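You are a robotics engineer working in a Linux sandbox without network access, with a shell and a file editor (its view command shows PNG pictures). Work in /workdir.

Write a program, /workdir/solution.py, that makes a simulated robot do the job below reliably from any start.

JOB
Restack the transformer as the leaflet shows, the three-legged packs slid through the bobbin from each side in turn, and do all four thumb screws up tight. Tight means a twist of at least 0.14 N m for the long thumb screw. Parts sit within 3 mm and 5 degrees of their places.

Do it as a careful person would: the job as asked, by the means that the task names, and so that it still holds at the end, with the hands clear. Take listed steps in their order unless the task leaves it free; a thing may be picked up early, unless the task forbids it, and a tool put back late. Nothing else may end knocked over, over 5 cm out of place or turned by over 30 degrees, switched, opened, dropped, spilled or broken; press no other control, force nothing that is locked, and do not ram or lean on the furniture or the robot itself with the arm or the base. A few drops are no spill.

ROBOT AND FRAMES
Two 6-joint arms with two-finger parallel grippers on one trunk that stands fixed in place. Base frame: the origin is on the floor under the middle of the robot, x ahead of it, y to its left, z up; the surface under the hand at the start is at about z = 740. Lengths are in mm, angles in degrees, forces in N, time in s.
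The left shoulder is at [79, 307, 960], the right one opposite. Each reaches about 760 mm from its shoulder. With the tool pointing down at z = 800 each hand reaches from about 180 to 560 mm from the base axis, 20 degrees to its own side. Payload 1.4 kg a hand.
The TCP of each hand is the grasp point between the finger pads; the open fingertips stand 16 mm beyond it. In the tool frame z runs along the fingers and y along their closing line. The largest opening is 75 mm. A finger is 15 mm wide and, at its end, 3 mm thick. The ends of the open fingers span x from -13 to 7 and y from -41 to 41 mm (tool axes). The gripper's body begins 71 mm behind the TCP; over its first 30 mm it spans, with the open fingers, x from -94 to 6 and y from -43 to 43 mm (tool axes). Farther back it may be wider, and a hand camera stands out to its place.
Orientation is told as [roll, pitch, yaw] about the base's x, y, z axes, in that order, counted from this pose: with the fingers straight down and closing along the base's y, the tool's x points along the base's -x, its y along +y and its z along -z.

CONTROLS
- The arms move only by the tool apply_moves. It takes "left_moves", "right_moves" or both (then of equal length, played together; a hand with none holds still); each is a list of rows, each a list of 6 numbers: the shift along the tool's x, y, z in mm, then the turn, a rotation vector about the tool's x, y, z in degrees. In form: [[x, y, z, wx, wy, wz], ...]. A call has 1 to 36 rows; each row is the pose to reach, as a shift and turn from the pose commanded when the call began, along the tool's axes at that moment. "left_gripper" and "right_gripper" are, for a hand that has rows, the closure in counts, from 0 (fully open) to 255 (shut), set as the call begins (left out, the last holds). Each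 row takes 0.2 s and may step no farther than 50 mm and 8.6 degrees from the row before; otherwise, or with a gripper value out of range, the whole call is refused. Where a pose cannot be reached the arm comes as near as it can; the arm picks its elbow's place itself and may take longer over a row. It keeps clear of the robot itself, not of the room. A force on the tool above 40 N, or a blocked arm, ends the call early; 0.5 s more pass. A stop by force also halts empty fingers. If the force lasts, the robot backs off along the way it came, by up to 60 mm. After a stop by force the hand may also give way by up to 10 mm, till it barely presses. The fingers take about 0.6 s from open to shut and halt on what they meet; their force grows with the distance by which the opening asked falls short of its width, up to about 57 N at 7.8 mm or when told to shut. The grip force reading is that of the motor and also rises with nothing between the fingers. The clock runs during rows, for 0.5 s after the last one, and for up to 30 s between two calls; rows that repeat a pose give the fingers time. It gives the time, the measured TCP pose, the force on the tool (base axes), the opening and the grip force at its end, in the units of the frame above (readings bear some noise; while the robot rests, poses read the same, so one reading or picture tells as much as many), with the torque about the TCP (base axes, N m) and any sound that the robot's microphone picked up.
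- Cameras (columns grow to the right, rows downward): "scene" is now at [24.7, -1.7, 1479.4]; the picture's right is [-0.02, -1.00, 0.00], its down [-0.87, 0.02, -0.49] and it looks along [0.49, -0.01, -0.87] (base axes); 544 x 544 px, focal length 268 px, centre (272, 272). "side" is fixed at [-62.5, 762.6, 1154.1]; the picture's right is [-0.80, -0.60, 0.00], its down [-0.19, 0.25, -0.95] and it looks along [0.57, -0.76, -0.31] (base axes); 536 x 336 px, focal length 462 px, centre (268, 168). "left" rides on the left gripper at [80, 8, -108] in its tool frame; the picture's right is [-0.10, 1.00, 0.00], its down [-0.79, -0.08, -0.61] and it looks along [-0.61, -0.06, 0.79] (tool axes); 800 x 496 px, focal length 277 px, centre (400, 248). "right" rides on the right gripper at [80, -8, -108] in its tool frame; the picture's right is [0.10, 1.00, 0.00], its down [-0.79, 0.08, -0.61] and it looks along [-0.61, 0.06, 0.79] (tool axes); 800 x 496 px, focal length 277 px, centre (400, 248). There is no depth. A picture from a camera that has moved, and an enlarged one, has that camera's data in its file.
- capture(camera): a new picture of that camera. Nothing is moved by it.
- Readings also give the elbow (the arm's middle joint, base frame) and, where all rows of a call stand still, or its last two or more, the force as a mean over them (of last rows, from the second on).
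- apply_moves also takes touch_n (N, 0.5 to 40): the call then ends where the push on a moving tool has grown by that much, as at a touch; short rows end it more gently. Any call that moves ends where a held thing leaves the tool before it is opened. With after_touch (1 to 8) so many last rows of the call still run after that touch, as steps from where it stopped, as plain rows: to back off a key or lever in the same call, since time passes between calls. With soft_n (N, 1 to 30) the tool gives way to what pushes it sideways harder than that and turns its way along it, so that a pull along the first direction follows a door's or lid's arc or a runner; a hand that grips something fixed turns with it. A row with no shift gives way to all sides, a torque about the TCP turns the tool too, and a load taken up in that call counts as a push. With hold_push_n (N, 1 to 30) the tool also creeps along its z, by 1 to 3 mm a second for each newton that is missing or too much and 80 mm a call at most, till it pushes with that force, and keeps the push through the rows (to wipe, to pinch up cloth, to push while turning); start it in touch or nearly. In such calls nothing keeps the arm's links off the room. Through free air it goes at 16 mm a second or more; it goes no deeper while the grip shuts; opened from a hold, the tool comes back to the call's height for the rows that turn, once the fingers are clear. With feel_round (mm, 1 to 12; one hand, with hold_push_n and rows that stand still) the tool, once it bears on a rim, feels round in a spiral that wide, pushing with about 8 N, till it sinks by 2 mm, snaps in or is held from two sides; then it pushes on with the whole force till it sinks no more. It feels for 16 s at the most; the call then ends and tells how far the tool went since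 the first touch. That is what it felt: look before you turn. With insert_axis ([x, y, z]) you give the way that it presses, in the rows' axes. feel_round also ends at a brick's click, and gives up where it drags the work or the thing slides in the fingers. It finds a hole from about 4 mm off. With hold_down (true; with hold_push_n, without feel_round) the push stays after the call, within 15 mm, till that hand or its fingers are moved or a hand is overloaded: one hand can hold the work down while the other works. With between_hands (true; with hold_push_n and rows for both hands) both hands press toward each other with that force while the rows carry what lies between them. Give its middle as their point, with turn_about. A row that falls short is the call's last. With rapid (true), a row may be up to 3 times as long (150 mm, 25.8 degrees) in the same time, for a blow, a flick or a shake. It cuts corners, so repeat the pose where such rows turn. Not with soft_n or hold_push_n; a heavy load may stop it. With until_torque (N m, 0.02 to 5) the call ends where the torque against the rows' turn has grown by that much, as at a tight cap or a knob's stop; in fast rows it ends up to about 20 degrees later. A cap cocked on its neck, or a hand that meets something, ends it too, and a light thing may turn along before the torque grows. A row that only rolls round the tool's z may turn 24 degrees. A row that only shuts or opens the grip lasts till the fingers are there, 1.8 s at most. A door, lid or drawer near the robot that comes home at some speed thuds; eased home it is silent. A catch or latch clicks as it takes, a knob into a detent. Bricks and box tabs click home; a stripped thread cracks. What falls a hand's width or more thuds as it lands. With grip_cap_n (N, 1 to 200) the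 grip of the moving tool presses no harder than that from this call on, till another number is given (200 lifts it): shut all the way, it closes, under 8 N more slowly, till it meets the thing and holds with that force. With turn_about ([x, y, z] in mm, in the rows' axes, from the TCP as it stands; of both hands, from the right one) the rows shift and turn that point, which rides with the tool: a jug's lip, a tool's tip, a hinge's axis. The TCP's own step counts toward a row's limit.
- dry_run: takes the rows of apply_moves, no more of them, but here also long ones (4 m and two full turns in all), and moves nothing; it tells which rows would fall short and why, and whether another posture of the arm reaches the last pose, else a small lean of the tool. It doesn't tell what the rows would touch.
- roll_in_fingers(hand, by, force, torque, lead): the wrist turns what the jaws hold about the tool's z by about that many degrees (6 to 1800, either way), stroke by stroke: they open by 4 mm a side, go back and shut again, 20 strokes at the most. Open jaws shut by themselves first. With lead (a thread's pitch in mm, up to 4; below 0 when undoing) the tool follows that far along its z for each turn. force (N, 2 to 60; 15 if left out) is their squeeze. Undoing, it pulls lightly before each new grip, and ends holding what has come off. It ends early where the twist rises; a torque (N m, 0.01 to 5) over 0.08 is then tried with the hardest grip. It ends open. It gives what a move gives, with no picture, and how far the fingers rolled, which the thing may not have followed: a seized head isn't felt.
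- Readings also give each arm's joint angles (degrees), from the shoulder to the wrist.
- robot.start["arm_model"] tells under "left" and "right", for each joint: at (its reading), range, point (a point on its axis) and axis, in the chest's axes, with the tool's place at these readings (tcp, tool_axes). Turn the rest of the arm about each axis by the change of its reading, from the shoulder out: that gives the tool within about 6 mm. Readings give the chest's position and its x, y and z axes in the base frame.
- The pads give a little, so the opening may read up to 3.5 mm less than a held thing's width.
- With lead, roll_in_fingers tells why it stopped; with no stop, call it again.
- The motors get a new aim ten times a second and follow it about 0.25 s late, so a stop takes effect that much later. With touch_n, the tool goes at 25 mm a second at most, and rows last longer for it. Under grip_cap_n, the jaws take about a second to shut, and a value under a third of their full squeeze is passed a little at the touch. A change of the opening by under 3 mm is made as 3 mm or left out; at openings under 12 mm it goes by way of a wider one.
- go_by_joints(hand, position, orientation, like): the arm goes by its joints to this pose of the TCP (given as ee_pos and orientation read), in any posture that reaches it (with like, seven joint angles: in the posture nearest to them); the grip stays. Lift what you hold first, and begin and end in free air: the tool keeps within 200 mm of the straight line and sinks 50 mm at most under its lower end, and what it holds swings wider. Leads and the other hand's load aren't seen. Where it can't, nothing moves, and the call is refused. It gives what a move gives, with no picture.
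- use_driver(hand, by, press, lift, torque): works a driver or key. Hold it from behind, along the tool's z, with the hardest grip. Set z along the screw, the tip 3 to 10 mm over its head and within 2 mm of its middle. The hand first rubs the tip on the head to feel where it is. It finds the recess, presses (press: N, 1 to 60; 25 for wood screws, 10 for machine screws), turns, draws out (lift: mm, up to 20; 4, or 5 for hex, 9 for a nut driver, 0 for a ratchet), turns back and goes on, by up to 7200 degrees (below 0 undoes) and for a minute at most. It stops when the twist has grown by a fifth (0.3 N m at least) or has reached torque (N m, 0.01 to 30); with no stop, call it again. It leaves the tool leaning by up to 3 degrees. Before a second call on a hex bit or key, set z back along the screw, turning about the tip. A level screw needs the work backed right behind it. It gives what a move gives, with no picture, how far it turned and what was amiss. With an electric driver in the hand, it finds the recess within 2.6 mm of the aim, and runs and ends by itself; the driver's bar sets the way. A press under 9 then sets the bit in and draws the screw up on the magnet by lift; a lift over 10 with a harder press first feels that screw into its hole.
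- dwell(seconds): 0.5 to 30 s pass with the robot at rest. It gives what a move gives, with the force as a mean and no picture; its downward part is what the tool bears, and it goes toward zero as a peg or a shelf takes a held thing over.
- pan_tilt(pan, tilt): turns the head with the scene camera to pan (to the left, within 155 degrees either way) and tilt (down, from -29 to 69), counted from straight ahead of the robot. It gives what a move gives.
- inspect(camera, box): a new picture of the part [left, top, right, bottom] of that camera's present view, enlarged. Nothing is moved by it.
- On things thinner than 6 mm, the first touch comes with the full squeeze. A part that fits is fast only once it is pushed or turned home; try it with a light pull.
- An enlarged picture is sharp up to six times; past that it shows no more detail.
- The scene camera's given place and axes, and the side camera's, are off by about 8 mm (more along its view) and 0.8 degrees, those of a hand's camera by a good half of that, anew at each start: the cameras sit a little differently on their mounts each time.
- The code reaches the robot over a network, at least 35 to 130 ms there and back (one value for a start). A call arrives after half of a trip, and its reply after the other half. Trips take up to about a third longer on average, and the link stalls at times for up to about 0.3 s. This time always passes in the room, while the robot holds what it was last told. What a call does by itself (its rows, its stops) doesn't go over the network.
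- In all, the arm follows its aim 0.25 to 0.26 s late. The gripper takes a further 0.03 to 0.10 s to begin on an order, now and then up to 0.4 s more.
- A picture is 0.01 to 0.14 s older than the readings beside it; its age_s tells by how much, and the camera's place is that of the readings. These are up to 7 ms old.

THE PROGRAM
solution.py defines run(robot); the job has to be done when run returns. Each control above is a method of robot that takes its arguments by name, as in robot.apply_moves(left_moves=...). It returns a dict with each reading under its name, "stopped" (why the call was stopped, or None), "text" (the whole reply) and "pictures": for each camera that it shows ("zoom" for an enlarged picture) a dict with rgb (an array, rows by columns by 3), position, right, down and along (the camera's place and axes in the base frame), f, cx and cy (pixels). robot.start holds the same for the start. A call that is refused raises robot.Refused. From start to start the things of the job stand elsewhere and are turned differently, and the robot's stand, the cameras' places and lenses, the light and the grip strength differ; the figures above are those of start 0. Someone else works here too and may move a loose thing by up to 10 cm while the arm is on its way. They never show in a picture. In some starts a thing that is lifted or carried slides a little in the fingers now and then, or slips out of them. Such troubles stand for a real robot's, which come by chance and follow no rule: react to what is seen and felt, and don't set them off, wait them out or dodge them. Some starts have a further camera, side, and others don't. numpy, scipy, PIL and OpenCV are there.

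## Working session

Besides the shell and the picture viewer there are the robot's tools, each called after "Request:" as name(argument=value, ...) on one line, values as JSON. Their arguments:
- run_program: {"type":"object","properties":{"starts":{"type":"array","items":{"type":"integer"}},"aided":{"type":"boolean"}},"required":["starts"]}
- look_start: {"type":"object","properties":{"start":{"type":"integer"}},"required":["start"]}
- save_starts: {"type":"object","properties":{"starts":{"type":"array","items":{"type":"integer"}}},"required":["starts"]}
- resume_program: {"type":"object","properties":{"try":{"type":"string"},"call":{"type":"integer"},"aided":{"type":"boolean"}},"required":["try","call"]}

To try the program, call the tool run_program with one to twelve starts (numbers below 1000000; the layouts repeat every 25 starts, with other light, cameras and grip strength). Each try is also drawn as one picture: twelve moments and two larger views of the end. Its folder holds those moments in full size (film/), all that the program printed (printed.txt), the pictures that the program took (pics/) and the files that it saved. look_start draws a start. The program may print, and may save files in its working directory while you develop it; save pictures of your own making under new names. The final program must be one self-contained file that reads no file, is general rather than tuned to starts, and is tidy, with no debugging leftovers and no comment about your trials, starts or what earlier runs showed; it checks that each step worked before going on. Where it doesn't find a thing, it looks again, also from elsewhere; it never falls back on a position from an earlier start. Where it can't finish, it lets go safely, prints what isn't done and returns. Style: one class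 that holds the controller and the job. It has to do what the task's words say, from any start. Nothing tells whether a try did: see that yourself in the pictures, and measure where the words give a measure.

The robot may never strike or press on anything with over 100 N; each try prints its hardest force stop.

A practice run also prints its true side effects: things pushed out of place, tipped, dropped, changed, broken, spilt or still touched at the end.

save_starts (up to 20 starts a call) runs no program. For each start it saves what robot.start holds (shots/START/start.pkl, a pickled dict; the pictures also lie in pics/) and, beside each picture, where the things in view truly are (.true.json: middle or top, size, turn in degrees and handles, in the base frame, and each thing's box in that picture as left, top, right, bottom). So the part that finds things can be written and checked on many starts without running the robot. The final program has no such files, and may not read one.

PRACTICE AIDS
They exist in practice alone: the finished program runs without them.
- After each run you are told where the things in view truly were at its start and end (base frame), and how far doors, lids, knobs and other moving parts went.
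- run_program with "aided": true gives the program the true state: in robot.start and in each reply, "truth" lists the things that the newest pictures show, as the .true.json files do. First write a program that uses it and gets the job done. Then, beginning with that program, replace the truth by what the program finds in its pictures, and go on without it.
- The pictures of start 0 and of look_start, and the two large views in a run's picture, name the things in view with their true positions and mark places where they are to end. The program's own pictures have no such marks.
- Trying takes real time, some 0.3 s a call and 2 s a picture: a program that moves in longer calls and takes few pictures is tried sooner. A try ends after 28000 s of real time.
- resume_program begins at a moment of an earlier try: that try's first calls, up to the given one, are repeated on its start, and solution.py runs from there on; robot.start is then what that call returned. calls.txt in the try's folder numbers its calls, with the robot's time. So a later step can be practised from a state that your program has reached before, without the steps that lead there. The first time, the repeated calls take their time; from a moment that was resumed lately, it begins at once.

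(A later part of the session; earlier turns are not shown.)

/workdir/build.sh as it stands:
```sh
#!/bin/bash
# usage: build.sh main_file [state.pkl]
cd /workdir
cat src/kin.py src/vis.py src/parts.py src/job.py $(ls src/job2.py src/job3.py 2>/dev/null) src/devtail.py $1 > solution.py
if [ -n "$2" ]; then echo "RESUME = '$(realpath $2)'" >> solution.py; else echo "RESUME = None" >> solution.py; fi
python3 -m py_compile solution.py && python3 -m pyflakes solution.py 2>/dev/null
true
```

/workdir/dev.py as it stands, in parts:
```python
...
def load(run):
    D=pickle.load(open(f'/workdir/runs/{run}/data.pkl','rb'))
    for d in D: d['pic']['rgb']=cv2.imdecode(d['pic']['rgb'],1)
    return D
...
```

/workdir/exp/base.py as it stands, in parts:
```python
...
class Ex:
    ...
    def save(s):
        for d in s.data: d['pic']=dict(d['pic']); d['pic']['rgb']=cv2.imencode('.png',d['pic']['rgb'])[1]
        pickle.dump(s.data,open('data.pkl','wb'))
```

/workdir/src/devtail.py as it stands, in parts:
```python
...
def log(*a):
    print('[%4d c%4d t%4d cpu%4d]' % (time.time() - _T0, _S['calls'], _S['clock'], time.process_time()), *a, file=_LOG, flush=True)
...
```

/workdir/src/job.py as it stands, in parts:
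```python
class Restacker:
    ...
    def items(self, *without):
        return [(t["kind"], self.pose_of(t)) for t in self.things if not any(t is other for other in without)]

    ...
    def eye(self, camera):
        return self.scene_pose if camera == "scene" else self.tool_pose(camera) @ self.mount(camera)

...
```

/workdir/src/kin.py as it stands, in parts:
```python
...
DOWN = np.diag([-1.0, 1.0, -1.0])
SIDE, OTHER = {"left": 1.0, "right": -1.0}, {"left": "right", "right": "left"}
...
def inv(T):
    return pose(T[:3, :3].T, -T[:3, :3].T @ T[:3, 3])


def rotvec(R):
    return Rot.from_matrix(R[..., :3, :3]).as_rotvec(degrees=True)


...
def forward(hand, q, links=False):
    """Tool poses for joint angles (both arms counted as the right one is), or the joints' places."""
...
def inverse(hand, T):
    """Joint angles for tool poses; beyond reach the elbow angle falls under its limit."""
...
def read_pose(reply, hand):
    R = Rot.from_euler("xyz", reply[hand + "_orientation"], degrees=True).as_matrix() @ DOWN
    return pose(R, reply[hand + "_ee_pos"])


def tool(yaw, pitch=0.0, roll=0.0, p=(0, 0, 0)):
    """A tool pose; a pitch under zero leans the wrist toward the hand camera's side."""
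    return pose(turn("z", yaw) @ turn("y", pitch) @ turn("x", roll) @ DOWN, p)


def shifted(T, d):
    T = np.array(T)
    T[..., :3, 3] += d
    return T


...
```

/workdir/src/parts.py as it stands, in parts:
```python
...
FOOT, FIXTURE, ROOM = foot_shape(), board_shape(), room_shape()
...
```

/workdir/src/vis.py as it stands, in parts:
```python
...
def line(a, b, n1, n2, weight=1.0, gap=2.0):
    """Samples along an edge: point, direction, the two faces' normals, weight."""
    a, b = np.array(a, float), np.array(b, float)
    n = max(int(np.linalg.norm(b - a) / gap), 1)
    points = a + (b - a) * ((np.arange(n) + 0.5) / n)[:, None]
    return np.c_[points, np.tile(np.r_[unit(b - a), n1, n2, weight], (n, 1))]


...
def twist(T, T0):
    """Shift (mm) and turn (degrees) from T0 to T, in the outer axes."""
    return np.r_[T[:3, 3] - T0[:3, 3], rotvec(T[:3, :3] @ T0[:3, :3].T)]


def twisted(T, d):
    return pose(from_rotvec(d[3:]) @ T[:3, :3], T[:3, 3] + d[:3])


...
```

View /workdir/tmp/a.png

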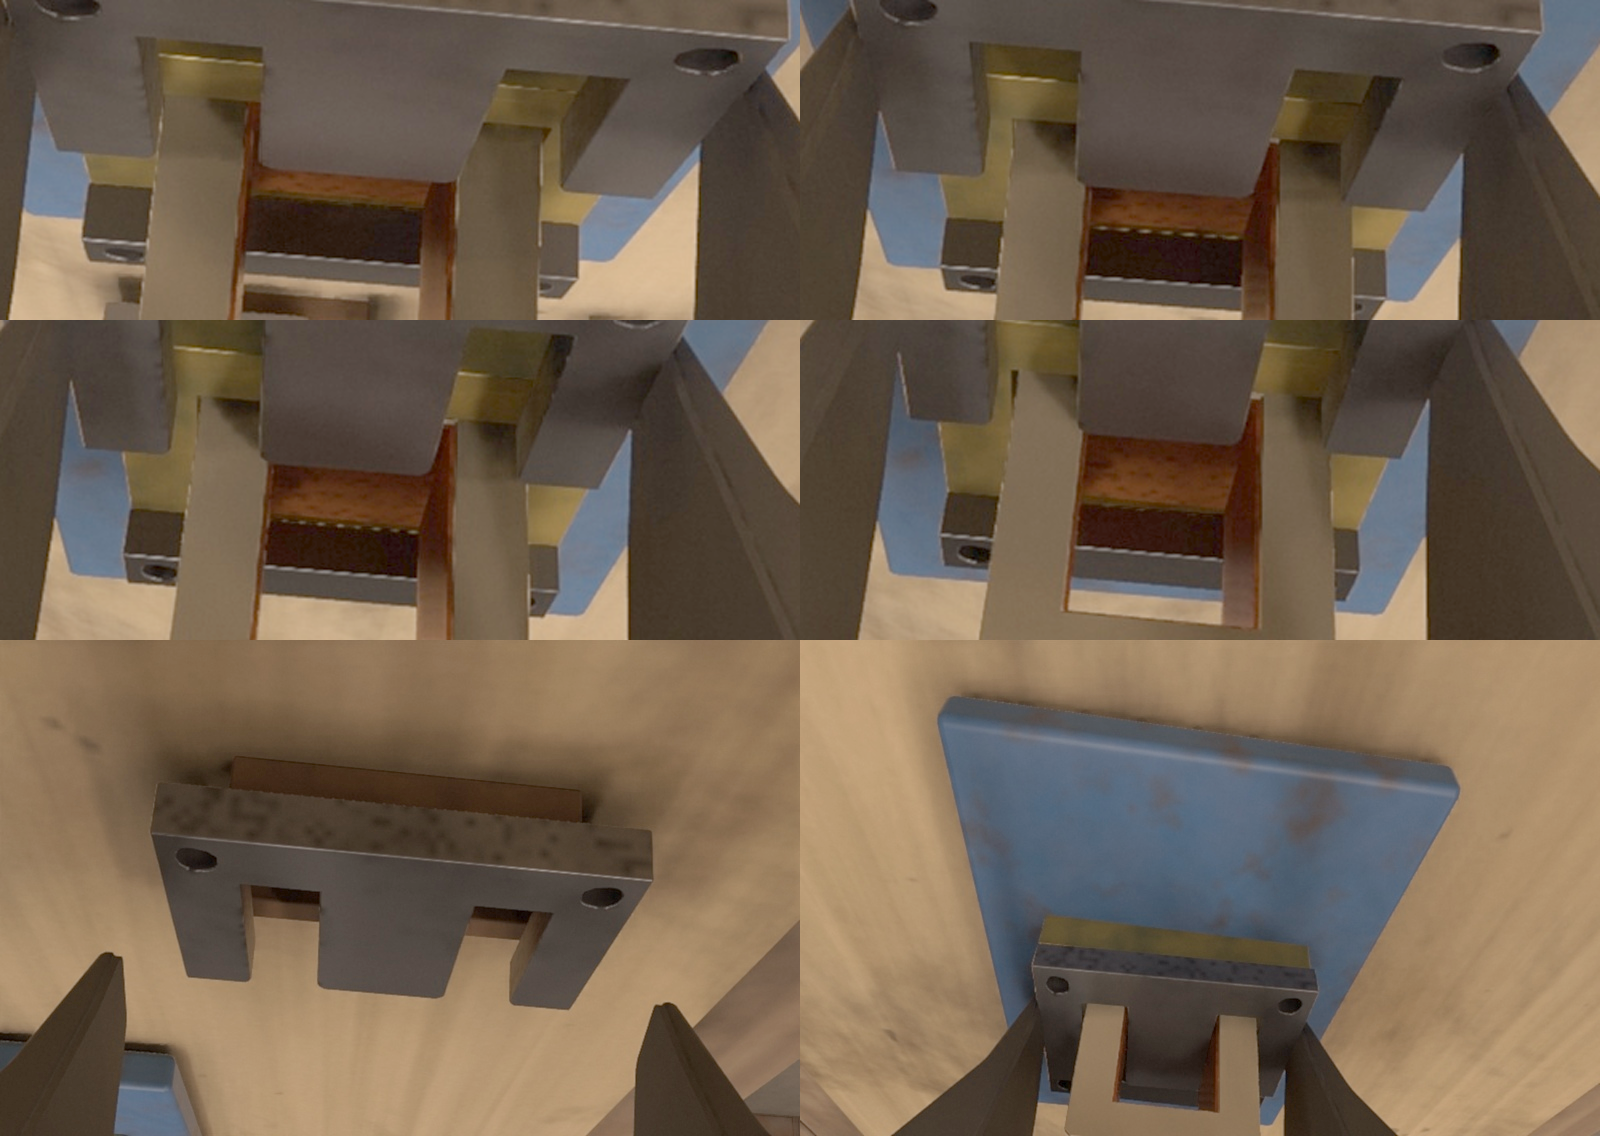

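```bash
cd /workdir && cat exp/fric.py
python3 - <<'EOF'
import pickle,numpy as np
np.set_printoptions(precision=2,suppress=True,linewidth=200)
L=pickle.load(open('/workdir/runs/004_start0/log.pkl','rb'))
print(type(L),len(L)); print(L[0]); print(L[1])
EOF
```

```text
import time, pickle
def run(robot):
    np.set_printoptions(precision=2,suppress=True,linewidth=200)
    t0=time.time()
    C={}
    log=[]
    def eul(T): return list(Rot.from_matrix(T[:3,:3]@DOWN).as_euler('xyz',degrees=True))
    for h,s in SIDE.items():
        T=pose(turn('z',-90*s*0.9)@turn('y',-15)@DOWN,[430,s*150,880])
        print(inverse(h,T))
        r=robot.go_by_joints(hand=h,position=list(T[:3,3]),orientation=eul(T))
        print(r['clock'],time.time()-t0,inverse(h,read_pose(r,h))-inverse(h,T),r[h+'_joint angles'])
        C[h]=T
    Q0={h:inverse(h,C[h]) for h in C}
    def go(dqs,tag):
        kw={}
        for h in C:
            rows=[]
            for dq in dqs:
                T=forward(h,Q0[h]+dq); D=inv(C[h])@T
                rows.append([float(v) for v in list(D[:3,3])+list(rotvec(D))])
            kw[h+'_moves']=rows; C[h]=T
        r=robot.apply_moves(**kw)
        e={h:inverse(h,read_pose(r,h))-Q0[h] for h in C}
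        print(tag,np.array(dqs[-1]),'|',e['left'],'|',e['right'],r['right_wrist_force'],r['right_torque'],r['stopped'])
        log.append((tag,dqs,e,{k:v for k,v in r.items() if k not in('pictures','text')}))
    z=np.zeros(6)
    for i in range(4): go([z],'still')
    one=np.ones(6)
    for sg in (1,-1,1):
        for k in range(1,9):
            base={1:0,-1:1.6}[sg]
            go([one*(base+sg*0.2*k)],'all')
    for k in range(3):
        go([one*2,one*1,z],'from+'); go([z],'still')
        go([-one*2,-one*1,z],'from-'); go([z],'still')
    for k in range(4):
        go([one*a*(-1)**i for i,a in enumerate(np.linspace(1.2,0,13))],'dither'); go([z],'still')
        go([-one*a*(-1)**i for i,a in enumerate(np.linspace(1.2,0,13))],'dither-')
    for j in range(6):
        e=np.eye(6)[j]
        for v in (0.3,0.6,0.9,0.6,0.3,0,-0.3,-0.6,0): go([e*v],'j%d'%j)
    print(r['clock'],time.time()-t0)
    pickle.dump(log,open('log.pkl','wb'))
<class 'list'> 106
('still', [array([0., 0., 0., 0., 0., 0.])], {'left': array([-0.1 , -0.03, -0.1 ,  0.34, -0.46, -0.63]), 'right': array([-0.03, -0.09, -0.16,  0.71,  0.42,  0.45])}, {'stopped': None, 'clock': 3.2, 'left_ee_pos': [429.0, 150.9, 880.6], 'left_orientation': [-0.1, -14.5, -80.4], 'left_wrist_force': [0.7, 0.2, -0.8], 'left_mean force': [-0.76, 0.03, 0.46], 'left_torque': [0.02, 0.05, 0.05], 'left_opening': 74.9, 'left_grip_force': 0.1, 'left_joint angles': [22.1, 28.3, 0.0, 90.7, 53.3, 77.7, -57.5], 'left_elbow': [194.9, 244.9, 1192.0], 'right_ee_pos': [428.3, -152.1, 881.2], 'right_orientation': [0.3, -14.4, 80.4], 'right_wrist_force': [-0.9, -1.0, -0.1], 'right_mean force': [-2.05, -0.68, 0.0], 'right_torque': [-0.03, 0.04, -0.04], 'right_opening': 74.9, 'right_grip_force': 0.1, 'right_joint angles': [22.0, 28.3, 0.0, 90.5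, 53.8, 77.6, -57.7], 'right_elbow': [194.8, -246.0, 1192.2], "left joints allow a turn about the tool's z of": [60.0, -180.0], "right joints allow a turn about the tool's z of": [180.0, -60.0], 'chest position': [-0.1, -0.0, 960.0], 'chest axes': [[1.0, 0.0, 0.0], [0.0, 1.0, 0.0], [0.0, 0.0, 1.0]], 'head pan, tilt': [-1.3, 60.9]})
('still', [array([0., 0., 0., 0., 0., 0.])], {'left': array([-0.1 , -0.05, -0.07,  0.33, -0.46, -0.63]), 'right': array([-0.02, -0.07, -0.2 ,  0.73,  0.43,  0.46])}, {'stopped': None, 'clock': 4.0, 'left_ee_pos': [428.9, 150.9, 880.6], 'left_orientation': [-0.1, -14.5, -80.4], 'left_wrist_force': [1.3, -1.1, 0.1], 'left_mean force': [0.52, -0.32, 0.58], 'left_torque': [0.05, -0.02, 0.0], 'left_opening': 74.9, 'left_grip_force': 0.1, 'left_joint angles': [22.1, 28.3, 0.0, 90.7, 53.3, 77.7, -57.5], 'left_elbow': [194.9, 244.9, 1192.0], 'right_ee_pos': [428.4, -152.0, 881.2], 'right_orientation': [0.3, -14.4, 80.4], 'right_wrist_force': [-2.0, -0.4, -0.3], 'right_mean force': [-2.0, -0.19, -0.09], 'right_torque': [-0.03, 0.03, 0.0], 'right_opening': 74.9, 'right_grip_force': 0.1, 'right_joint angles': [22.0, 28.3, 0.0, 90.5, 53.7, 77.6, -57.7], 'right_elbow': [194.8, -246.0, 1192.2], "left joints allow a turn about the tool's z of": [60.0, -180.0], "right joints allow a turn about the tool's z of": [180.0, -60.0], 'chest position': [-0.1, -0.0, 960.0], 'chest axes': [[1.0, 0.0, 0.0], [0.0, 1.0, 0.0], [0.0, 0.0, 1.0]], 'head pan, tilt': [-1.3, 60.9]})
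```

```bash
cd /workdir && cat > t15.py <<'EOF'
import pickle,numpy as np
from PIL import Image, ImageDraw
rows=[]
W,H=1500,1000
im=Image.new('RGB',(W,H),'white'); d=ImageDraw.Draw(im)
cols=['red','blue','green','orange','purple','brown','cyan','magenta']
k=0
for run in ('004_start0','004_start2'):
    L=pickle.load(open(f'/workdir/runs/{run}/log.pkl','rb'))
    for h in ('left','right'):
        J=np.array([np.array(l[3][h+'_joint angles'])[[0,1,3,4,5,6]] for l in L]); E=np.array([l[2][h] for l in L])
        C=np.array([l[1][-1] for l in L])
        if h=='left': J[:,0]*=-1; J[:,4]=180-J[:,4]; J[:,5]*=-1
        J=J-(J-E).mean(0)
        for j in range(6):
            y0=(j+0.55)*H/6
            d.line([(20+i*13.8,y0-45*(J[i,j])) for i in range(len(L))],fill=cols[k])
            if k==0:
                d.line([(20+i*13.8,y0-45*C[i,j]) for i in range(len(L))],fill='black',width=2); d.line([(0,y0),(W,y0)],fill='grey')
        print(run,h,(J-E).std(0).round(2))
        k+=1
im.save('tmp/a.png')
EOF
python3 t15.py
```

```text
004_start0 left [0.03 0.05 0.06 0.06 0.05 0.05]
004_start0 right [0.03 0.05 0.06 0.06 0.04 0.05]
004_start2 left [0.04 0.05 0.07 0.06 0.05 0.05]
004_start2 right [0.03 0.05 0.06 0.06 0.04 0.04]
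```

View /workdir/tmp/a.png

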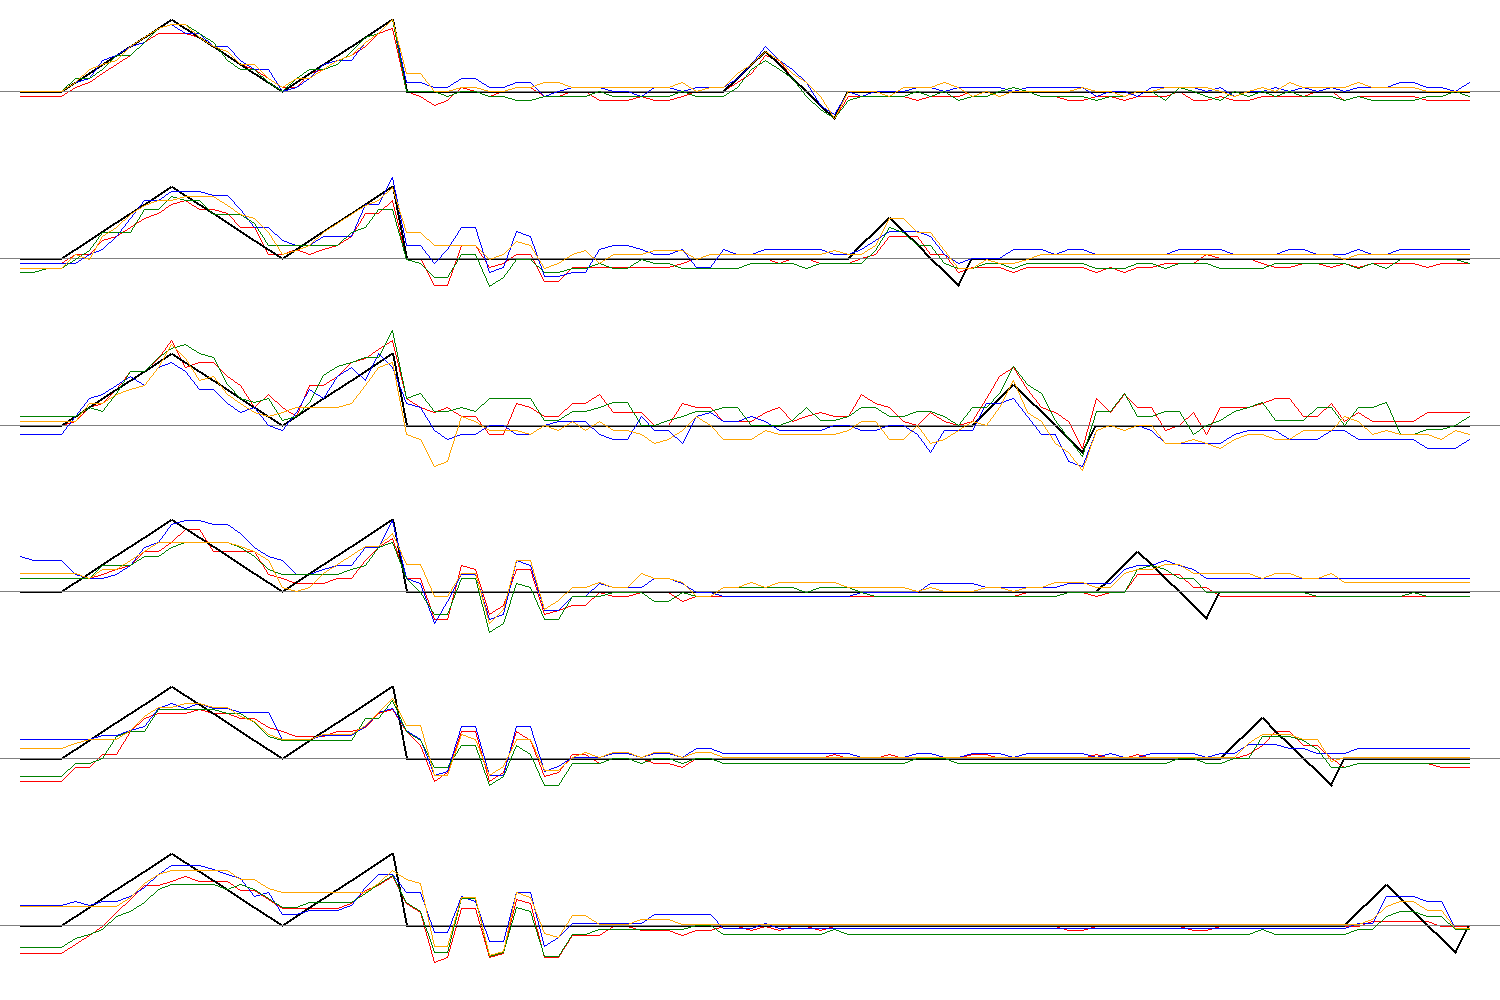

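```bash
cd /workdir && cat > exp/n1.py <<'EOF'
def main(job):
    robot=job.robot
    def eul(T): return [float(v) for v in Rot.from_matrix(T[:3,:3]@DOWN).as_euler('xyz',degrees=True)]
    C={}
    for h,s in SIDE.items():
        C[h]=T=tool(-81*s,-15,0,[490,s*150,880])
        r=robot.go_by_joints(hand=h,position=[float(v) for v in T[:3,3]],orientation=eul(T))
    P0={h:C[h].copy() for h in C}
    data=[]
    def note(tag,r):
        data.append((tag,{h:(twist(C[h],P0[h]),twist(read_pose(r,h),P0[h]),r[h+'_joint angles']) for h in C}))
    def go(ds,tag,**o):
        kw={}
        for h in C:
            rows=[]
            for d in ds:
                T=twisted(P0[h],np.r_[d,np.zeros(6-len(d))]); D=inv(C[h])@T
                rows.append([round(float(v),6) for v in list(D[:3,3])+list(rotvec(D))])
            kw[h+'_moves']=rows; C[h]=T
        note(tag,robot.apply_moves(**kw,**o))
    z=np.zeros(3); ex=np.array([1.,0,0])
    for i in range(4): go([z],'zero')
    for a in (0.002,0.03,0.1,0.3):
        for i in range(10): go([a*ex*((i+1)%2)],'step%g'%a)
    for i in range(10): go([0.3*ex*((i+1)%2)]*5,'step0.3+4')
    for i in range(8):
        go([0.3*ex*((i+1)%2)],'a'); note('dwell',robot.dwell(seconds=1.5))
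    for i in range(10): go([np.r_[z,0,0,0.05*((i+1)%2)]],'rot')
    for i in range(8): go([ex*(i+k/20) for k in range(1,21)],'ramp.05')
    for i in range(8): go([ex*(8-i-k/5) for k in range(1,6)],'ramp.2')
    for i in range(8): go([ex*(i+1)],'touch',touch_n=20)
    go([z],'back')
    for i in range(6): go([z],'grip',left_gripper=40*((i+1)%2),right_gripper=40*((i+1)%2))
    for i in range(8):
        for h in C:
            C[h]=T=shifted(P0[h],0.3*ex*((i+1)%2))
            r=robot.go_by_joints(hand=h,position=[float(v) for v in T[:3,3]],orientation=eul(T))
        note('joints',r)
    pickle.dump(data,open('data.pkl','wb'))
EOF
./build.sh exp/n1.py
cat > t16.py <<'EOF'
import pickle,numpy as np,sys,itertools
np.set_printoptions(precision=1,suppress=True,linewidth=220)
D=pickle.load(open(f'/workdir/runs/{sys.argv[1]}/data.pkl','rb'))
key=lambda d:'a' if d[0]=='dwell' else d[0]
for tag,g in itertools.groupby(D,key):
    g=list(g)
    for h in ('left','right'):
        E=np.array([d[1][h][1]-d[1][h][0] for d in g])
        print(tag.ljust(10),h[0],'x',E[:,0],'y',E[:,1],'z',E[:,2],'rot sd',' '.join('%.2f'%x for x in E[:,3:].std(0)))
EOF
```

```text
(no output)
```

Request:
run_program(starts=[0], aided=true)

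```text
start 0: the program ran to its end; ended at 155 s after 129 calls; force stops 0; side effects: none; picture: runs/011_start0/film.png
truly, at the start (base frame, mm): wound bobbin middle [403.0, 68.0, 779.0], turned -15.0 degrees; straight core pack middle [415.0, 285.0, 763.0], turned -90.0 degrees; three-legged core pack middle [415.0, -135.0, 763.0], turned -90.0 degrees; straight core pack middle [415.0, -225.0, 763.0], turned -90.0 degrees; three-legged core pack middle [415.0, 195.0, 763.0], turned 90.0 degrees; straight core pack middle [520.0, 285.0, 763.0], turned -90.0 degrees; three-legged core pack middle [520.0, -135.0, 763.0], turned -90.0 degrees; straight core pack middle [520.0, -225.0, 763.0], turned -90.0 degrees; three-legged core pack middle [520.0, 195.0, 763.0], turned 90.0 degrees; clamp bracket middle [506.0, -349.0, 759.0], turned -158.0 degrees; clamp bracket middle [526.0, 440.0, 754.0], turned 172.0 degrees; long thumb screw middle [669.0, -81.0, 753.0], turned 0.0 degrees; long thumb screw middle [645.0, -159.0, 758.0], turned -40.0 degrees; long thumb screw middle [659.0, -13.0, 754.0], turned -26.0 degrees; long thumb screw middle [588.0, -223.0, 758.0], turned -163.0 degrees; transformer parts board middle [500.0, 30.0, 766.0], turned -90.0 degrees
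truly, at the end (base frame, mm): wound bobbin middle [403.0, 68.0, 779.0], turned -15.0 degrees; straight core pack middle [415.0, 285.0, 763.0], turned -90.0 degrees; three-legged core pack middle [415.0, -135.0, 763.0], turned -90.0 degrees; straight core pack middle [415.0, -225.0, 763.0], turned -90.0 degrees; three-legged core pack middle [415.0, 195.0, 763.0], turned 90.0 degrees; straight core pack middle [520.0, 285.0, 763.0], turned -90.0 degrees; three-legged core pack middle [520.0, -135.0, 763.0], turned -90.0 degrees; straight core pack middle [520.0, -225.0, 763.0], turned -90.0 degrees; three-legged core pack middle [520.0, 195.0, 763.0], turned 90.0 degrees; clamp bracket middle [506.0, -349.0, 759.0], turned -158.0 degrees; clamp bracket middle [526.0, 440.0, 754.0], turned 172.0 degrees; long thumb screw middle [669.0, -81.0, 753.0], turned 0.0 degrees; long thumb screw middle [645.0, -159.0, 758.0], turned -40.0 degrees; long thumb screw middle [659.0, -13.0, 754.0], turned -26.0 degrees; long thumb screw middle [588.0, -223.0, 758.0], turned -163.0 degrees; transformer foot middle [510.0, 30.0, 763.0], turned -90.0 degrees
```

```bash
cd /workdir && cat runs/011_start0/log.txt; python3 t16.py 011_start0
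```

```text
zero       l x [-1.7 -1.6 -1.6 -1.6] y [1.5 1.5 1.5 1.5] z [1.1 1.1 1.1 1. ] rot sd 0.00 0.00 0.00
zero       r x [-1.6 -1.5 -1.5 -1.5] y [-2. -2. -2. -2.] z [0.6 0.6 0.5 0.5] rot sd 0.00 0.00 0.00
step0.002  l x [-1.6 -1.6 -1.6 -1.5 -1.5 -1.5 -1.5 -1.5 -1.5 -1.5] y [1.5 1.5 1.5 1.5 1.5 1.5 1.5 1.5 1.5 1.5] z [1.  1.  1.  1.  0.9 0.9 0.9 0.9 0.8 0.8] rot sd 0.01 0.04 0.01
step0.002  r x [-1.5 -1.5 -1.5 -1.5 -1.5 -1.5 -1.5 -1.5 -1.5 -1.5] y [-2. -2. -2. -2. -2. -2. -2. -2. -2. -2.] z [0.5 0.5 0.4 0.4 0.4 0.4 0.3 0.3 0.3 0.3] rot sd 0.00 0.03 0.01
step0.03   l x [-1.5 -1.5 -1.5 -1.4 -1.4 -1.4 -1.4 -1.4 -1.4 -1.4] y [1.5 1.4 1.4 1.4 1.4 1.4 1.4 1.4 1.4 1.4] z [0.8 0.8 0.8 0.7 0.7 0.7 0.7 0.7 0.6 0.6] rot sd 0.05 0.01 0.00
step0.03   r x [-1.5 -1.5 -1.5 -1.5 -1.5 -1.5 -1.5 -1.5 -1.5 -1.5] y [-2. -2. -2. -2. -2. -2. -2. -2. -2. -2.] z [0.2 0.2 0.2 0.2 0.2 0.1 0.1 0.1 0.1 0.1] rot sd 0.00 0.00 0.00
step0.1    l x [-1.5 -1.4 -1.5 -1.6 -1.6 -1.5 -1.6 -1.5 -1.6 -1.4] y [1.4 1.4 1.4 1.  1.  1.  1.  1.  0.9 1. ] z [0.6 0.6 0.6 0.8 0.8 0.8 0.8 0.8 0.8 0.8] rot sd 0.01 0.05 0.04
step0.1    r x [-1.6 -1.5 -1.6 -1.4 -1.4 -1.  -1.1 -1.  -0.3 -0.3] y [-2.  -1.6 -1.4 -1.4 -1.4 -1.8 -1.9 -1.9 -1.3 -0.9] z [ 0.1  0.1 -0.1 -0.1 -0.1  0.1  0.3  0.3  0.6  0.6] rot sd 0.03 0.08 0.05
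step0.3    l x [-1.7 -1.4 -1.7 -1.4 -1.7 -1.5 -1.  -0.6 -0.9 -0.5] y [0.9 0.9 0.9 1.1 1.2 1.2 1.1 1.2 1.2 1.3] z [0.8 0.8 0.8 0.7 0.6 0.6 0.5 0.5 0.5 0.6] rot sd 0.01 0.04 0.04
step0.3    r x [-0.2  0.2 -0.1  0.  -0.3  0.   0.   0.2 -0.1  0.1] y [-1.2 -1.2 -1.2 -0.6 -0.5 -0.7 -1.  -1.1 -1.1 -1.1] z [0.9 1.  1.  1.2 1.1 1.3 1.1 1.1 1.1 1. ] rot sd 0.00 0.00 0.05
step0.3+4  l x [-0.8 -0.5 -0.7 -0.4 -0.7 -0.4 -0.8 -1.6 -1.9 -1.5] y [1.3 1.3 1.3 1.3 1.3 1.3 0.6 0.9 0.9 0.9] z [ 0.7  0.7  0.7  0.7  0.7  0.7  0.5 -0.3 -0.2 -0.2] rot sd 0.01 0.06 0.05
step0.3+4  r x [ 0.1  0.1 -0.3  0.  -0.4 -2.  -2.2 -1.6 -1.8 -1.5] y [-1.4 -1.5 -1.5 -1.5 -1.6 -1.6 -1.5 -2.1 -2.1 -2. ] z [ 0.9  0.8  0.7  0.6  0.6 -1.  -1.1 -0.9 -0.9 -0.8] rot sd 0.02 0.16 0.04
a          l x [-1.8 -1.8 -1.1 -1.1 -0.5 -0.5 -0.2 -0.2 -0.5 -0.5 -0.2 -0.2 -0.5 -0.5 -0.2 -0.2] y [0.9 0.8 1.7 1.7 0.9 1.  1.  1.  1.  1.  1.  1.  1.  1.  1.  1. ] z [-0.2 -0.2 -0.1  0.   0.6  0.6  0.6  0.6  0.6  0.6  0.6  0.5  0.5  0.5  0.5  0.5] rot sd 0.03 0.09 0.03
a          r x [-1.4 -1.1 -0.8 -0.7 -0.9 -0.8 -0.5 -0.4 -0.7 -0.7 -0.3 -0.3 -0.6 -0.6 -0.4 -0.5] y [-1.5 -1.4 -1.4 -1.3 -1.3 -1.3 -1.3 -1.2 -1.2 -1.2 -1.2 -1.2 -1.1 -1.1 -1.1 -1.2] z [-0.2  0.   0.   0.1  0.1  0.1  0.1  0.1  0.1  0.2  0.2  0.2  0.2  0.2  0.3  0.2] rot sd 0.04 0.06 0.04
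rot        l x [-0.2 -0.2 -0.2 -0.2 -0.2 -0.2 -0.2 -0.2 -0.2 -0.3] y [1.  1.  1.  1.  1.  1.  1.  1.  1.  0.7] z [0.5 0.5 0.5 0.4 0.4 0.4 0.4 0.4 0.4 0.5] rot sd 0.01 0.04 0.03
rot        r x [-0.5 -0.5 -0.6 -0.6 -0.6 -0.7 -0.7 -0.7 -0.7 -0.6] y [-1.2 -1.2 -1.2 -1.2 -0.4 -0.4 -0.4 -0.4 -0.4 -0.7] z [0.2 0.1 0.1 0.1 0.2 0.1 0.1 0.1 0.1 0. ] rot sd 0.05 0.01 0.05
ramp.05    l x [-0.4  1.5  0.5  0.9  1.9  1.1  1.   1.6] y [ 0.5  0.  -0.1  0.1 -0.3  0.  -0.4 -0.7] z [0.9 2.2 1.8 1.2 1.8 1.8 1.2 2.2] rot sd 0.04 0.07 0.06
ramp.05    r x [0.5 0.  0.8 0.9 0.9 0.6 1.1 0.9] y [-0.8 -1.   0.4 -0.5  0.4 -0.3  0.1  0.5] z [1.1 1.2 1.4 1.1 1.9 1.5 1.6 1.2] rot sd 0.06 0.10 0.04
ramp.2     l x [ 1.6  0.1 -1.2 -2.  -0.8 -2.3 -1.8 -1.7] y [-0.9  0.2  0.9  1.1  1.   1.2  1.3  1.5] z [ 2.1 -0.2 -1.4 -2.2 -2.3 -2.1 -2.3 -2.8] rot sd 0.12 0.35 0.07
ramp.2     r x [ 1.4  1.3 -2.2 -1.3 -2.  -1.2 -1.6 -1.1] y [ 0.5  0.1 -0.7 -1.1 -0.4 -1.1 -2.  -1.3] z [ 1.  -0.3 -2.3 -1.9 -2.6 -2.4 -2.5 -2.6] rot sd 0.10 0.36 0.10
touch      l x [-2.6 -1.8 -0.5 -0.1  0.7  0.9  1.4  1.4] y [ 1.6  1.3  0.7  0.9 -0.1 -0.1 -0.3 -0.6] z [-2.6 -1.1  0.3  1.4  1.8  2.   1.7  2.2] rot sd 0.15 0.41 0.06
touch      r x [-2.1 -1.7  0.8  1.   1.2  1.4  1.3  1.1] y [-1.3 -1.7 -0.2 -0.7 -0.9  0.  -0.1 -0.3] z [-2.6 -2.   1.3  1.8  2.1  1.6  1.8  1.3] rot sd 0.13 0.39 0.09
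back       l x [-2.4] y [1.2] z [-2.1] rot sd 0.00 0.00 0.00
back       r x [-1.7] y [-1.5] z [-1.7] rot sd 0.00 0.00 0.00
grip       l x [-2.  -1.  -1.4 -1.5 -1.2 -1.7] y [1.4 1.3 0.9 1.2 1.8 1.3] z [-2.4 -1.8 -1.9 -2.2 -2.3 -2.3] rot sd 0.04 0.04 0.04
grip       r x [-1.7 -1.5 -1.7 -1.4 -1.6 -1.9] y [-1.1 -1.1 -1.  -1.7 -1.3 -1.1] z [-1.7 -1.7 -1.9 -2.  -1.5 -1.9] rot sd 0.00 0.00 0.00
joints     l x [-1.7 -1.3 -1.6 -1.2 -1.5 -1.1 -1.4 -1.1] y [1.8 1.8 1.8 1.8 1.7 1.6 1.6 1.6] z [-2.3 -2.1 -2.  -1.9 -1.9 -1.7 -1.6 -1.5] rot sd 0.01 0.05 0.01
joints     r x [-2.  -1.6 -1.8 -1.5 -1.7 -1.4 -1.6 -1.3] y [-1.6 -1.5 -1.4 -1.4 -1.3 -1.3 -1.3 -1.3] z [-2.  -1.9 -1.7 -1.6 -1.5 -1.4 -1.3 -1.3] rot sd 0.03 0.04 0.01
```

```bash
cd /workdir && cat > exp/n2.py <<'EOF'
def main(job):
    robot=job.robot
    def eul(T): return [float(v) for v in Rot.from_matrix(T[:3,:3]@DOWN).as_euler('xyz',degrees=True)]
    h='right'
    T=tool(81,-15,0,[510,-30,860])
    r=robot.go_by_joints(hand=h,position=[float(v) for v in T[:3,3]],orientation=eul(T))
    Q0=inverse(h,T); data=[]; S={'C':T}
    def note(tag,dq,r):
        data.append((tag,dq,inverse(h,read_pose(r,h))-Q0,twist(read_pose(r,h),S['C']),r['clock']))
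    def gj(dq,tag):
        S['C']=T=forward(h,Q0+dq)
        note(tag,dq,robot.go_by_joints(hand=h,position=[float(v) for v in T[:3,3]],orientation=eul(T)))
    def am(dqs,tag):
        Ts=[forward(h,Q0+dq) for dq in dqs]
        rows=[[float(v) for v in np.r_[(inv(S['C'])@T)[:3,3],rotvec(inv(S['C'])@T)]] for T in Ts]; S['C']=Ts[-1]
        note(tag,dqs[-1],robot.apply_moves(right_moves=rows))
    a=np.array([0.4,-0.8,1,1.2,1.2,1.2])
    for v in list(np.arange(1,13)*.15)+list(1.8-np.arange(1,25)*.15)+list(-1.8+np.arange(1,13)*.15): gj(a*v,'ramp')
    for k in range(3):
        for v in (2,0,-2,0): gj(a*v,'step')
    for j in (5,4,3):
        for v in (1,-1,1,-1,0): gj(np.eye(6)[j]*v,'only%d'%j)
    for k in range(6): am([np.eye(6)[2]*0.0035*(36*k+i) for i in range(1,37)],'tiny')
    for z in (830,810,800,796,793,791):
        T=tool(81,-15,0,[510,30,z])
        try:
            r=robot.go_by_joints(hand=h,position=[float(v) for v in T[:3,3]],orientation=eul(T)); log(z,r[h+'_ee_pos'],r['clock'],r['stopped'])
        except robot.Refused as e: log(z,'refused',e)
    for z in (790,780,774,770,767,764,790):
        T=tool(81,0,0,[460,-70,z])
        try:
            r=robot.go_by_joints(hand=h,position=[float(v) for v in T[:3,3]],orientation=eul(T)); log(z,r[h+'_ee_pos'],r['clock'],r['stopped'],r[h+'_wrist_force'])
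        except robot.Refused as e: log(z,'refused',e)
    pickle.dump(data,open('data.pkl','wb'))
EOF
./build.sh exp/n2.py
cat > t17.py <<'EOF'
import pickle,numpy as np,sys,itertools
from PIL import Image, ImageDraw
np.set_printoptions(precision=1,suppress=True,linewidth=220)
D=pickle.load(open(f'/workdir/runs/{sys.argv[1]}/data.pkl','rb'))
W,H=1400,900
im=Image.new('RGB',(W,H),'white'); d=ImageDraw.Draw(im)
for j in range(6):
    y0=(j+0.5)*H/6; dx=(W-40)/len(D)
    for v in (-1,0,1): d.line([(0,y0-v*60),(W,y0-v*60)],fill='lightgrey')
    d.line([(20+i*dx,y0-30*x[1][j]) for i,x in enumerate(D)],fill='black')
    d.line([(20+i*dx,y0-60*(x[1][j]-x[2][j])) for i,x in enumerate(D)],fill='red',width=2)
im.save('tmp/a.png')
print(np.diff([x[4] for x in D]))
for x in D[48:]: print(x[0],x[3][:3],end='; ')
EOF
```

```text
(no output)
```

Request:
run_program(starts=[0], aided=true)

```text
start 0: the program ran to its end; ended at 111 s after 95 calls; force stops 0; side effects: none; picture: runs/012_start0/film.png
truly, at the start (base frame, mm): wound bobbin middle [403.0, 68.0, 779.0], turned -15.0 degrees; straight core pack middle [415.0, 285.0, 763.0], turned -90.0 degrees; three-legged core pack middle [415.0, -135.0, 763.0], turned -90.0 degrees; straight core pack middle [415.0, -225.0, 763.0], turned -90.0 degrees; three-legged core pack middle [415.0, 195.0, 763.0], turned 90.0 degrees; straight core pack middle [520.0, 285.0, 763.0], turned -90.0 degrees; three-legged core pack middle [520.0, -135.0, 763.0], turned -90.0 degrees; straight core pack middle [520.0, -225.0, 763.0], turned -90.0 degrees; three-legged core pack middle [520.0, 195.0, 763.0], turned 90.0 degrees; clamp bracket middle [506.0, -349.0, 759.0], turned -158.0 degrees; clamp bracket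 middle [526.0, 440.0, 754.0], turned 172.0 degrees; long thumb screw middle [669.0, -81.0, 753.0], turned 0.0 degrees; long thumb screw middle [645.0, -159.0, 758.0], turned -40.0 degrees; long thumb screw middle [659.0, -13.0, 754.0], turned -26.0 degrees; long thumb screw middle [588.0, -223.0, 758.0], turned -163.0 degrees; transformer parts board middle [500.0, 30.0, 766.0], turned -90.0 degrees
truly, at the end (base frame, mm): wound bobbin middle [403.0, 68.0, 779.0], turned -15.0 degrees; straight core pack middle [415.0, 285.0, 763.0], turned -90.0 degrees; three-legged core pack middle [415.0, -136.0, 763.0], turned -90.0 degrees; straight core pack middle [415.0, -225.0, 763.0], turned -90.0 degrees; three-legged core pack middle [415.0, 195.0, 763.0], turned 90.0 degrees; straight core pack middle [520.0, 285.0, 763.0], turned -90.0 degrees; three-legged core pack middle [520.0, -136.0, 763.0], turned -90.0 degrees; straight core pack middle [520.0, -225.0, 763.0], turned -90.0 degrees; three-legged core pack middle [520.0, 195.0, 763.0], turned 90.0 degrees; clamp bracket middle [506.0, -349.0, 759.0], turned -158.0 degrees; clamp bracket middle [526.0, 440.0, 754.0], turned 172.0 degrees; long thumb screw middle [669.0, -81.0, 753.0], turned 0.0 degrees; long thumb screw middle [645.0, -159.0, 758.0], turned -40.0 degrees; long thumb screw middle [659.0, -13.0, 754.0], turned -26.0 degrees; long thumb screw middle [588.0, -223.0, 758.0], turned -163.0 degrees; transformer parts board middle [500.0, 30.0, 766.0], turned -90.0 degrees
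```

```bash
cd /workdir && cat runs/012_start0/log.txt | cut -c1-250; python3 t17.py 012_start0
```

```text
[  80 c  83 t 105 cpu   0] 830 refused it found no way there; nothing moved
[  80 c  84 t 105 cpu   0] 810 refused it found no way there; nothing moved
[  80 c  85 t 105 cpu   0] 800 refused it found no way there; nothing moved
[  80 c  86 t 105 cpu   0] 796 refused it found no way there; nothing moved
[  80 c  87 t 105 cpu   0] 793 refused it found no way there; nothing moved
[  80 c  88 t 105 cpu   0] 791 refused it found no way there; nothing moved
[  81 c  89 t 106 cpu   0] 790 [453.2, -71.1, 788.0] 106.4 None [2.6, 1.4, -0.1]
[  82 c  90 t 107 cpu   0] 780 [458.9, -69.4, 782.6] 107.1 None [-0.8, -0.3, 0.7]
[  82 c  91 t 107 cpu   0] 774 [459.4, -69.1, 776.6] 107.9 None [-0.2, -1.0, 0.3]
[  83 c  92 t 108 cpu   0] 770 [459.6, -68.9, 773.0] 108.6 None [-0.7, -1.1, 0.9]
[  84 c  93 t 109 cpu   0] 767 [459.0, -69.1, 769.4] 109.4 None [-0.5, -0.8, 1.9]
[  85 c  94 t 110 cpu   0] 764 [458.8, -69.3, 767.9] 110.1 None [-1.5, -0.4, 3.2]
[  86 c  95 t 110 cpu   0] 790 [461.0, -68.3, 785.5] 110.9 None [0.6, -0.3, -0.8]
[0.7 0.8 0.7 0.8 0.7 0.8 0.8 0.7 0.8 0.7 0.8 0.7 0.8 0.7 0.8 0.7 0.8 0.7 0.8 0.8 0.7 0.8 0.7 0.8 0.7 0.8 0.7 0.8 0.7 0.8 0.7 0.8 0.7 0.8 0.8 0.7 0.8 0.7 0.8 0.7 0.8 0.7 0.8 0.7 0.8 0.7 0.8 0.8 0.7 0.8 0.8 0.7 0.8 0.8
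 0.8 0.7 0.8 0.8 0.8 0.7 0.8 0.7 0.8 0.8 0.7 0.8 0.8 0.7 0.8 0.8 0.7 0.8 0.7 0.8 7.8 7.7 7.8 7.7 7.8 7.8]
step [ 1.9  2.9 -3.4]; step [-2.  -2.8  1.7]; step [-1.4 -2.1  1.8]; step [ 1.6  2.1 -2.9]; step [ 2.7  2.9 -3.1]; step [-2.6 -3.2  1.4]; step [-1.6 -2.5  1.6]; step [ 2.   2.5 -3.4]; step [ 1.1  1.9 -3.4]; step [ 0.6 -1.7  2.1]; step [-1.3 -2.3  2. ]; step [ 1.2  2.  -3. ]; only5 [ 0.5  0.6 -2.5]; only5 [-3.4 -1.3 -3.5]; only5 [2.9 1.6 2.5]; only5 [-3.6 -1.2 -3.8]; only5 [-1.5 -1.4 -2.9]; only4 [-0.7  1.  -0.5]; only4 [-1.2 -4.  -4. ]; only4 [-3.1 -0.3 -3.8]; only4 [ 3.  -1.5  2.1]; only4 [-2.3 -0.8 -3.3]; only3 [ 1.2  1.5 -1.4]; only3 [-1.3 -0.2  1.6]; only3 [ 0.1  0.9 -3.8]; only3 [-2.5 -1.  -0.5]; only3 [ 0.5 -0.  -1.4]; tiny [ 0.5  0.9 -0. ]; tiny [-0.4  0.2 -0.9]; tiny [-0.3 -0.  -1.5]; tiny [-2.1 -0.2 -2.6]; tiny [-1.6 -0.3 -2.3]; tiny [1.8 1.4 2.2]; 
```

View /workdir/tmp/a.png

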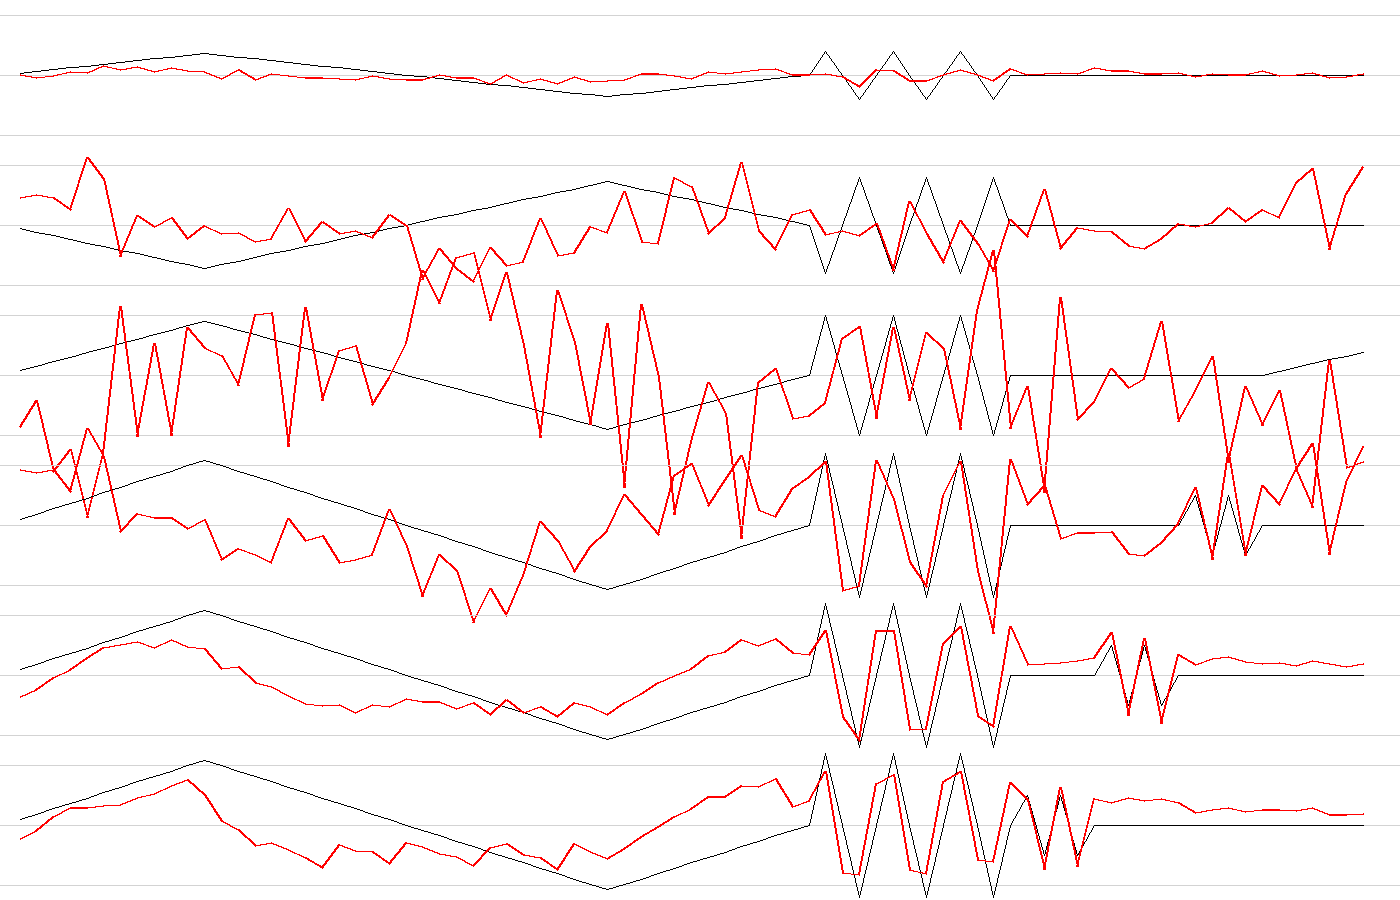

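```bash
cd /workdir && cat > exp/n3.py <<'EOF'
def main(job):
    robot=job.robot
    def eul(T): return [float(v) for v in Rot.from_matrix(T[:3,:3]@DOWN).as_euler('xyz',degrees=True)]
    C={'right':tool(90,-20,0,[510,-10,860]),'left':tool(-90,-20,0,[410,250,860])}
    for h,T in C.items(): r=robot.go_by_joints(hand=h,position=[float(v) for v in T[:3,3]],orientation=eul(T))
    P0=dict(C); data=[]; rng=np.random.default_rng(0)
    def note(tag,r):
        data.append((tag,{h:(C[h],read_pose(r,h),np.array(r.get(h+'_mean force',r[h+'_wrist_force'])),np.array(r[h+'_torque'])) for h in C}))
    def go(ds,tag,**o):
        kw={}
        for h in C:
            Ts=[shifted(P0[h],d) for d in ds]
            kw[h+'_moves']=[[float(v) for v in np.r_[(inv(C[h])@T)[:3,3],rotvec(inv(C[h])@T)]] for T in Ts]; C[h]=Ts[-1]
        note(tag,robot.apply_moves(**kw,**o))
    ex,ey,ez=np.eye(3)
    for i in range(24):
        go([0.3*ey*(i%2)],'small'); note('small_d',robot.dwell(seconds=3))
    for i in range(10):
        go([-6*ey,-6*ey,-4*ey,-2*ey,0*ey],'y'); note('y_d',robot.dwell(seconds=3))
    for i in range(10):
        go([6*ez,6*ez,4*ez,2*ez,0*ez],'z'); note('z_d',robot.dwell(seconds=3))
    for i in range(10):
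        go([-6*ey,-6*ey,-6*ey,0*ey,0*ey,0*ey,0*ey],'ystep')
    for i in range(10):
        go([-6*ey,-6*ey]+[-v*ey for v in np.arange(5.5,-0.1,-0.5)],'yslow')
    pickle.dump(data,open('data.pkl','wb'))
EOF
./build.sh exp/n3.py
cat > t18.py <<'EOF'
exec(open('/workdir/dev.py').read())
import itertools
D=pickle.load(open(f'/workdir/runs/{sys.argv[1]}/data.pkl','rb'))
np.set_printoptions(precision=2,suppress=True,linewidth=220)
for h in ('right','left'):
    print(h,inverse(h,D[0][1][h][0]))
    for tag in ('small','small_d','y','y_d','z','z_d','ystep','yslow'):
        E=np.array([twist(d[1][h][1],d[1][h][0]) for d in D if d[0]==tag])[1:]
        print('  ',tag.ljust(8),'mean',E.mean(0),'sd',E.std(0))
    X=[];Y=[]
    for tag,d in D:
        if tag.endswith('_d'):
            C,T,F,M=d[h]; q=inverse(h,T)
            J=np.array([twist(forward(h,q+1e-3*e),forward(h,q))/1e-3 for e in np.eye(6)]); J[:,:3]*=1e-3*180/np.pi
            X.append(inverse(h,C)-q); Y.append(J@np.r_[F,M])
    X=np.array(X);Y=np.array(Y)
    for j in range(6):
        k=np.polyfit(X[:,j],Y[:,j],1); print('  j',j+1,'slope',round(k[0],2),'sd x %.2f sd tau %.2f resid %.2f'%(X[:,j].std(),Y[:,j].std(),(Y[:,j]-np.polyval(k,X[:,j])).std()))
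    print('  cmd-q j3',X[:24,2]); print('  tau   j3',Y[:24,2]); print('  cmd-q j2',X[:24,1]); print('  tau   j2',Y[:24,1])
EOF
```

```text
(no output)
```

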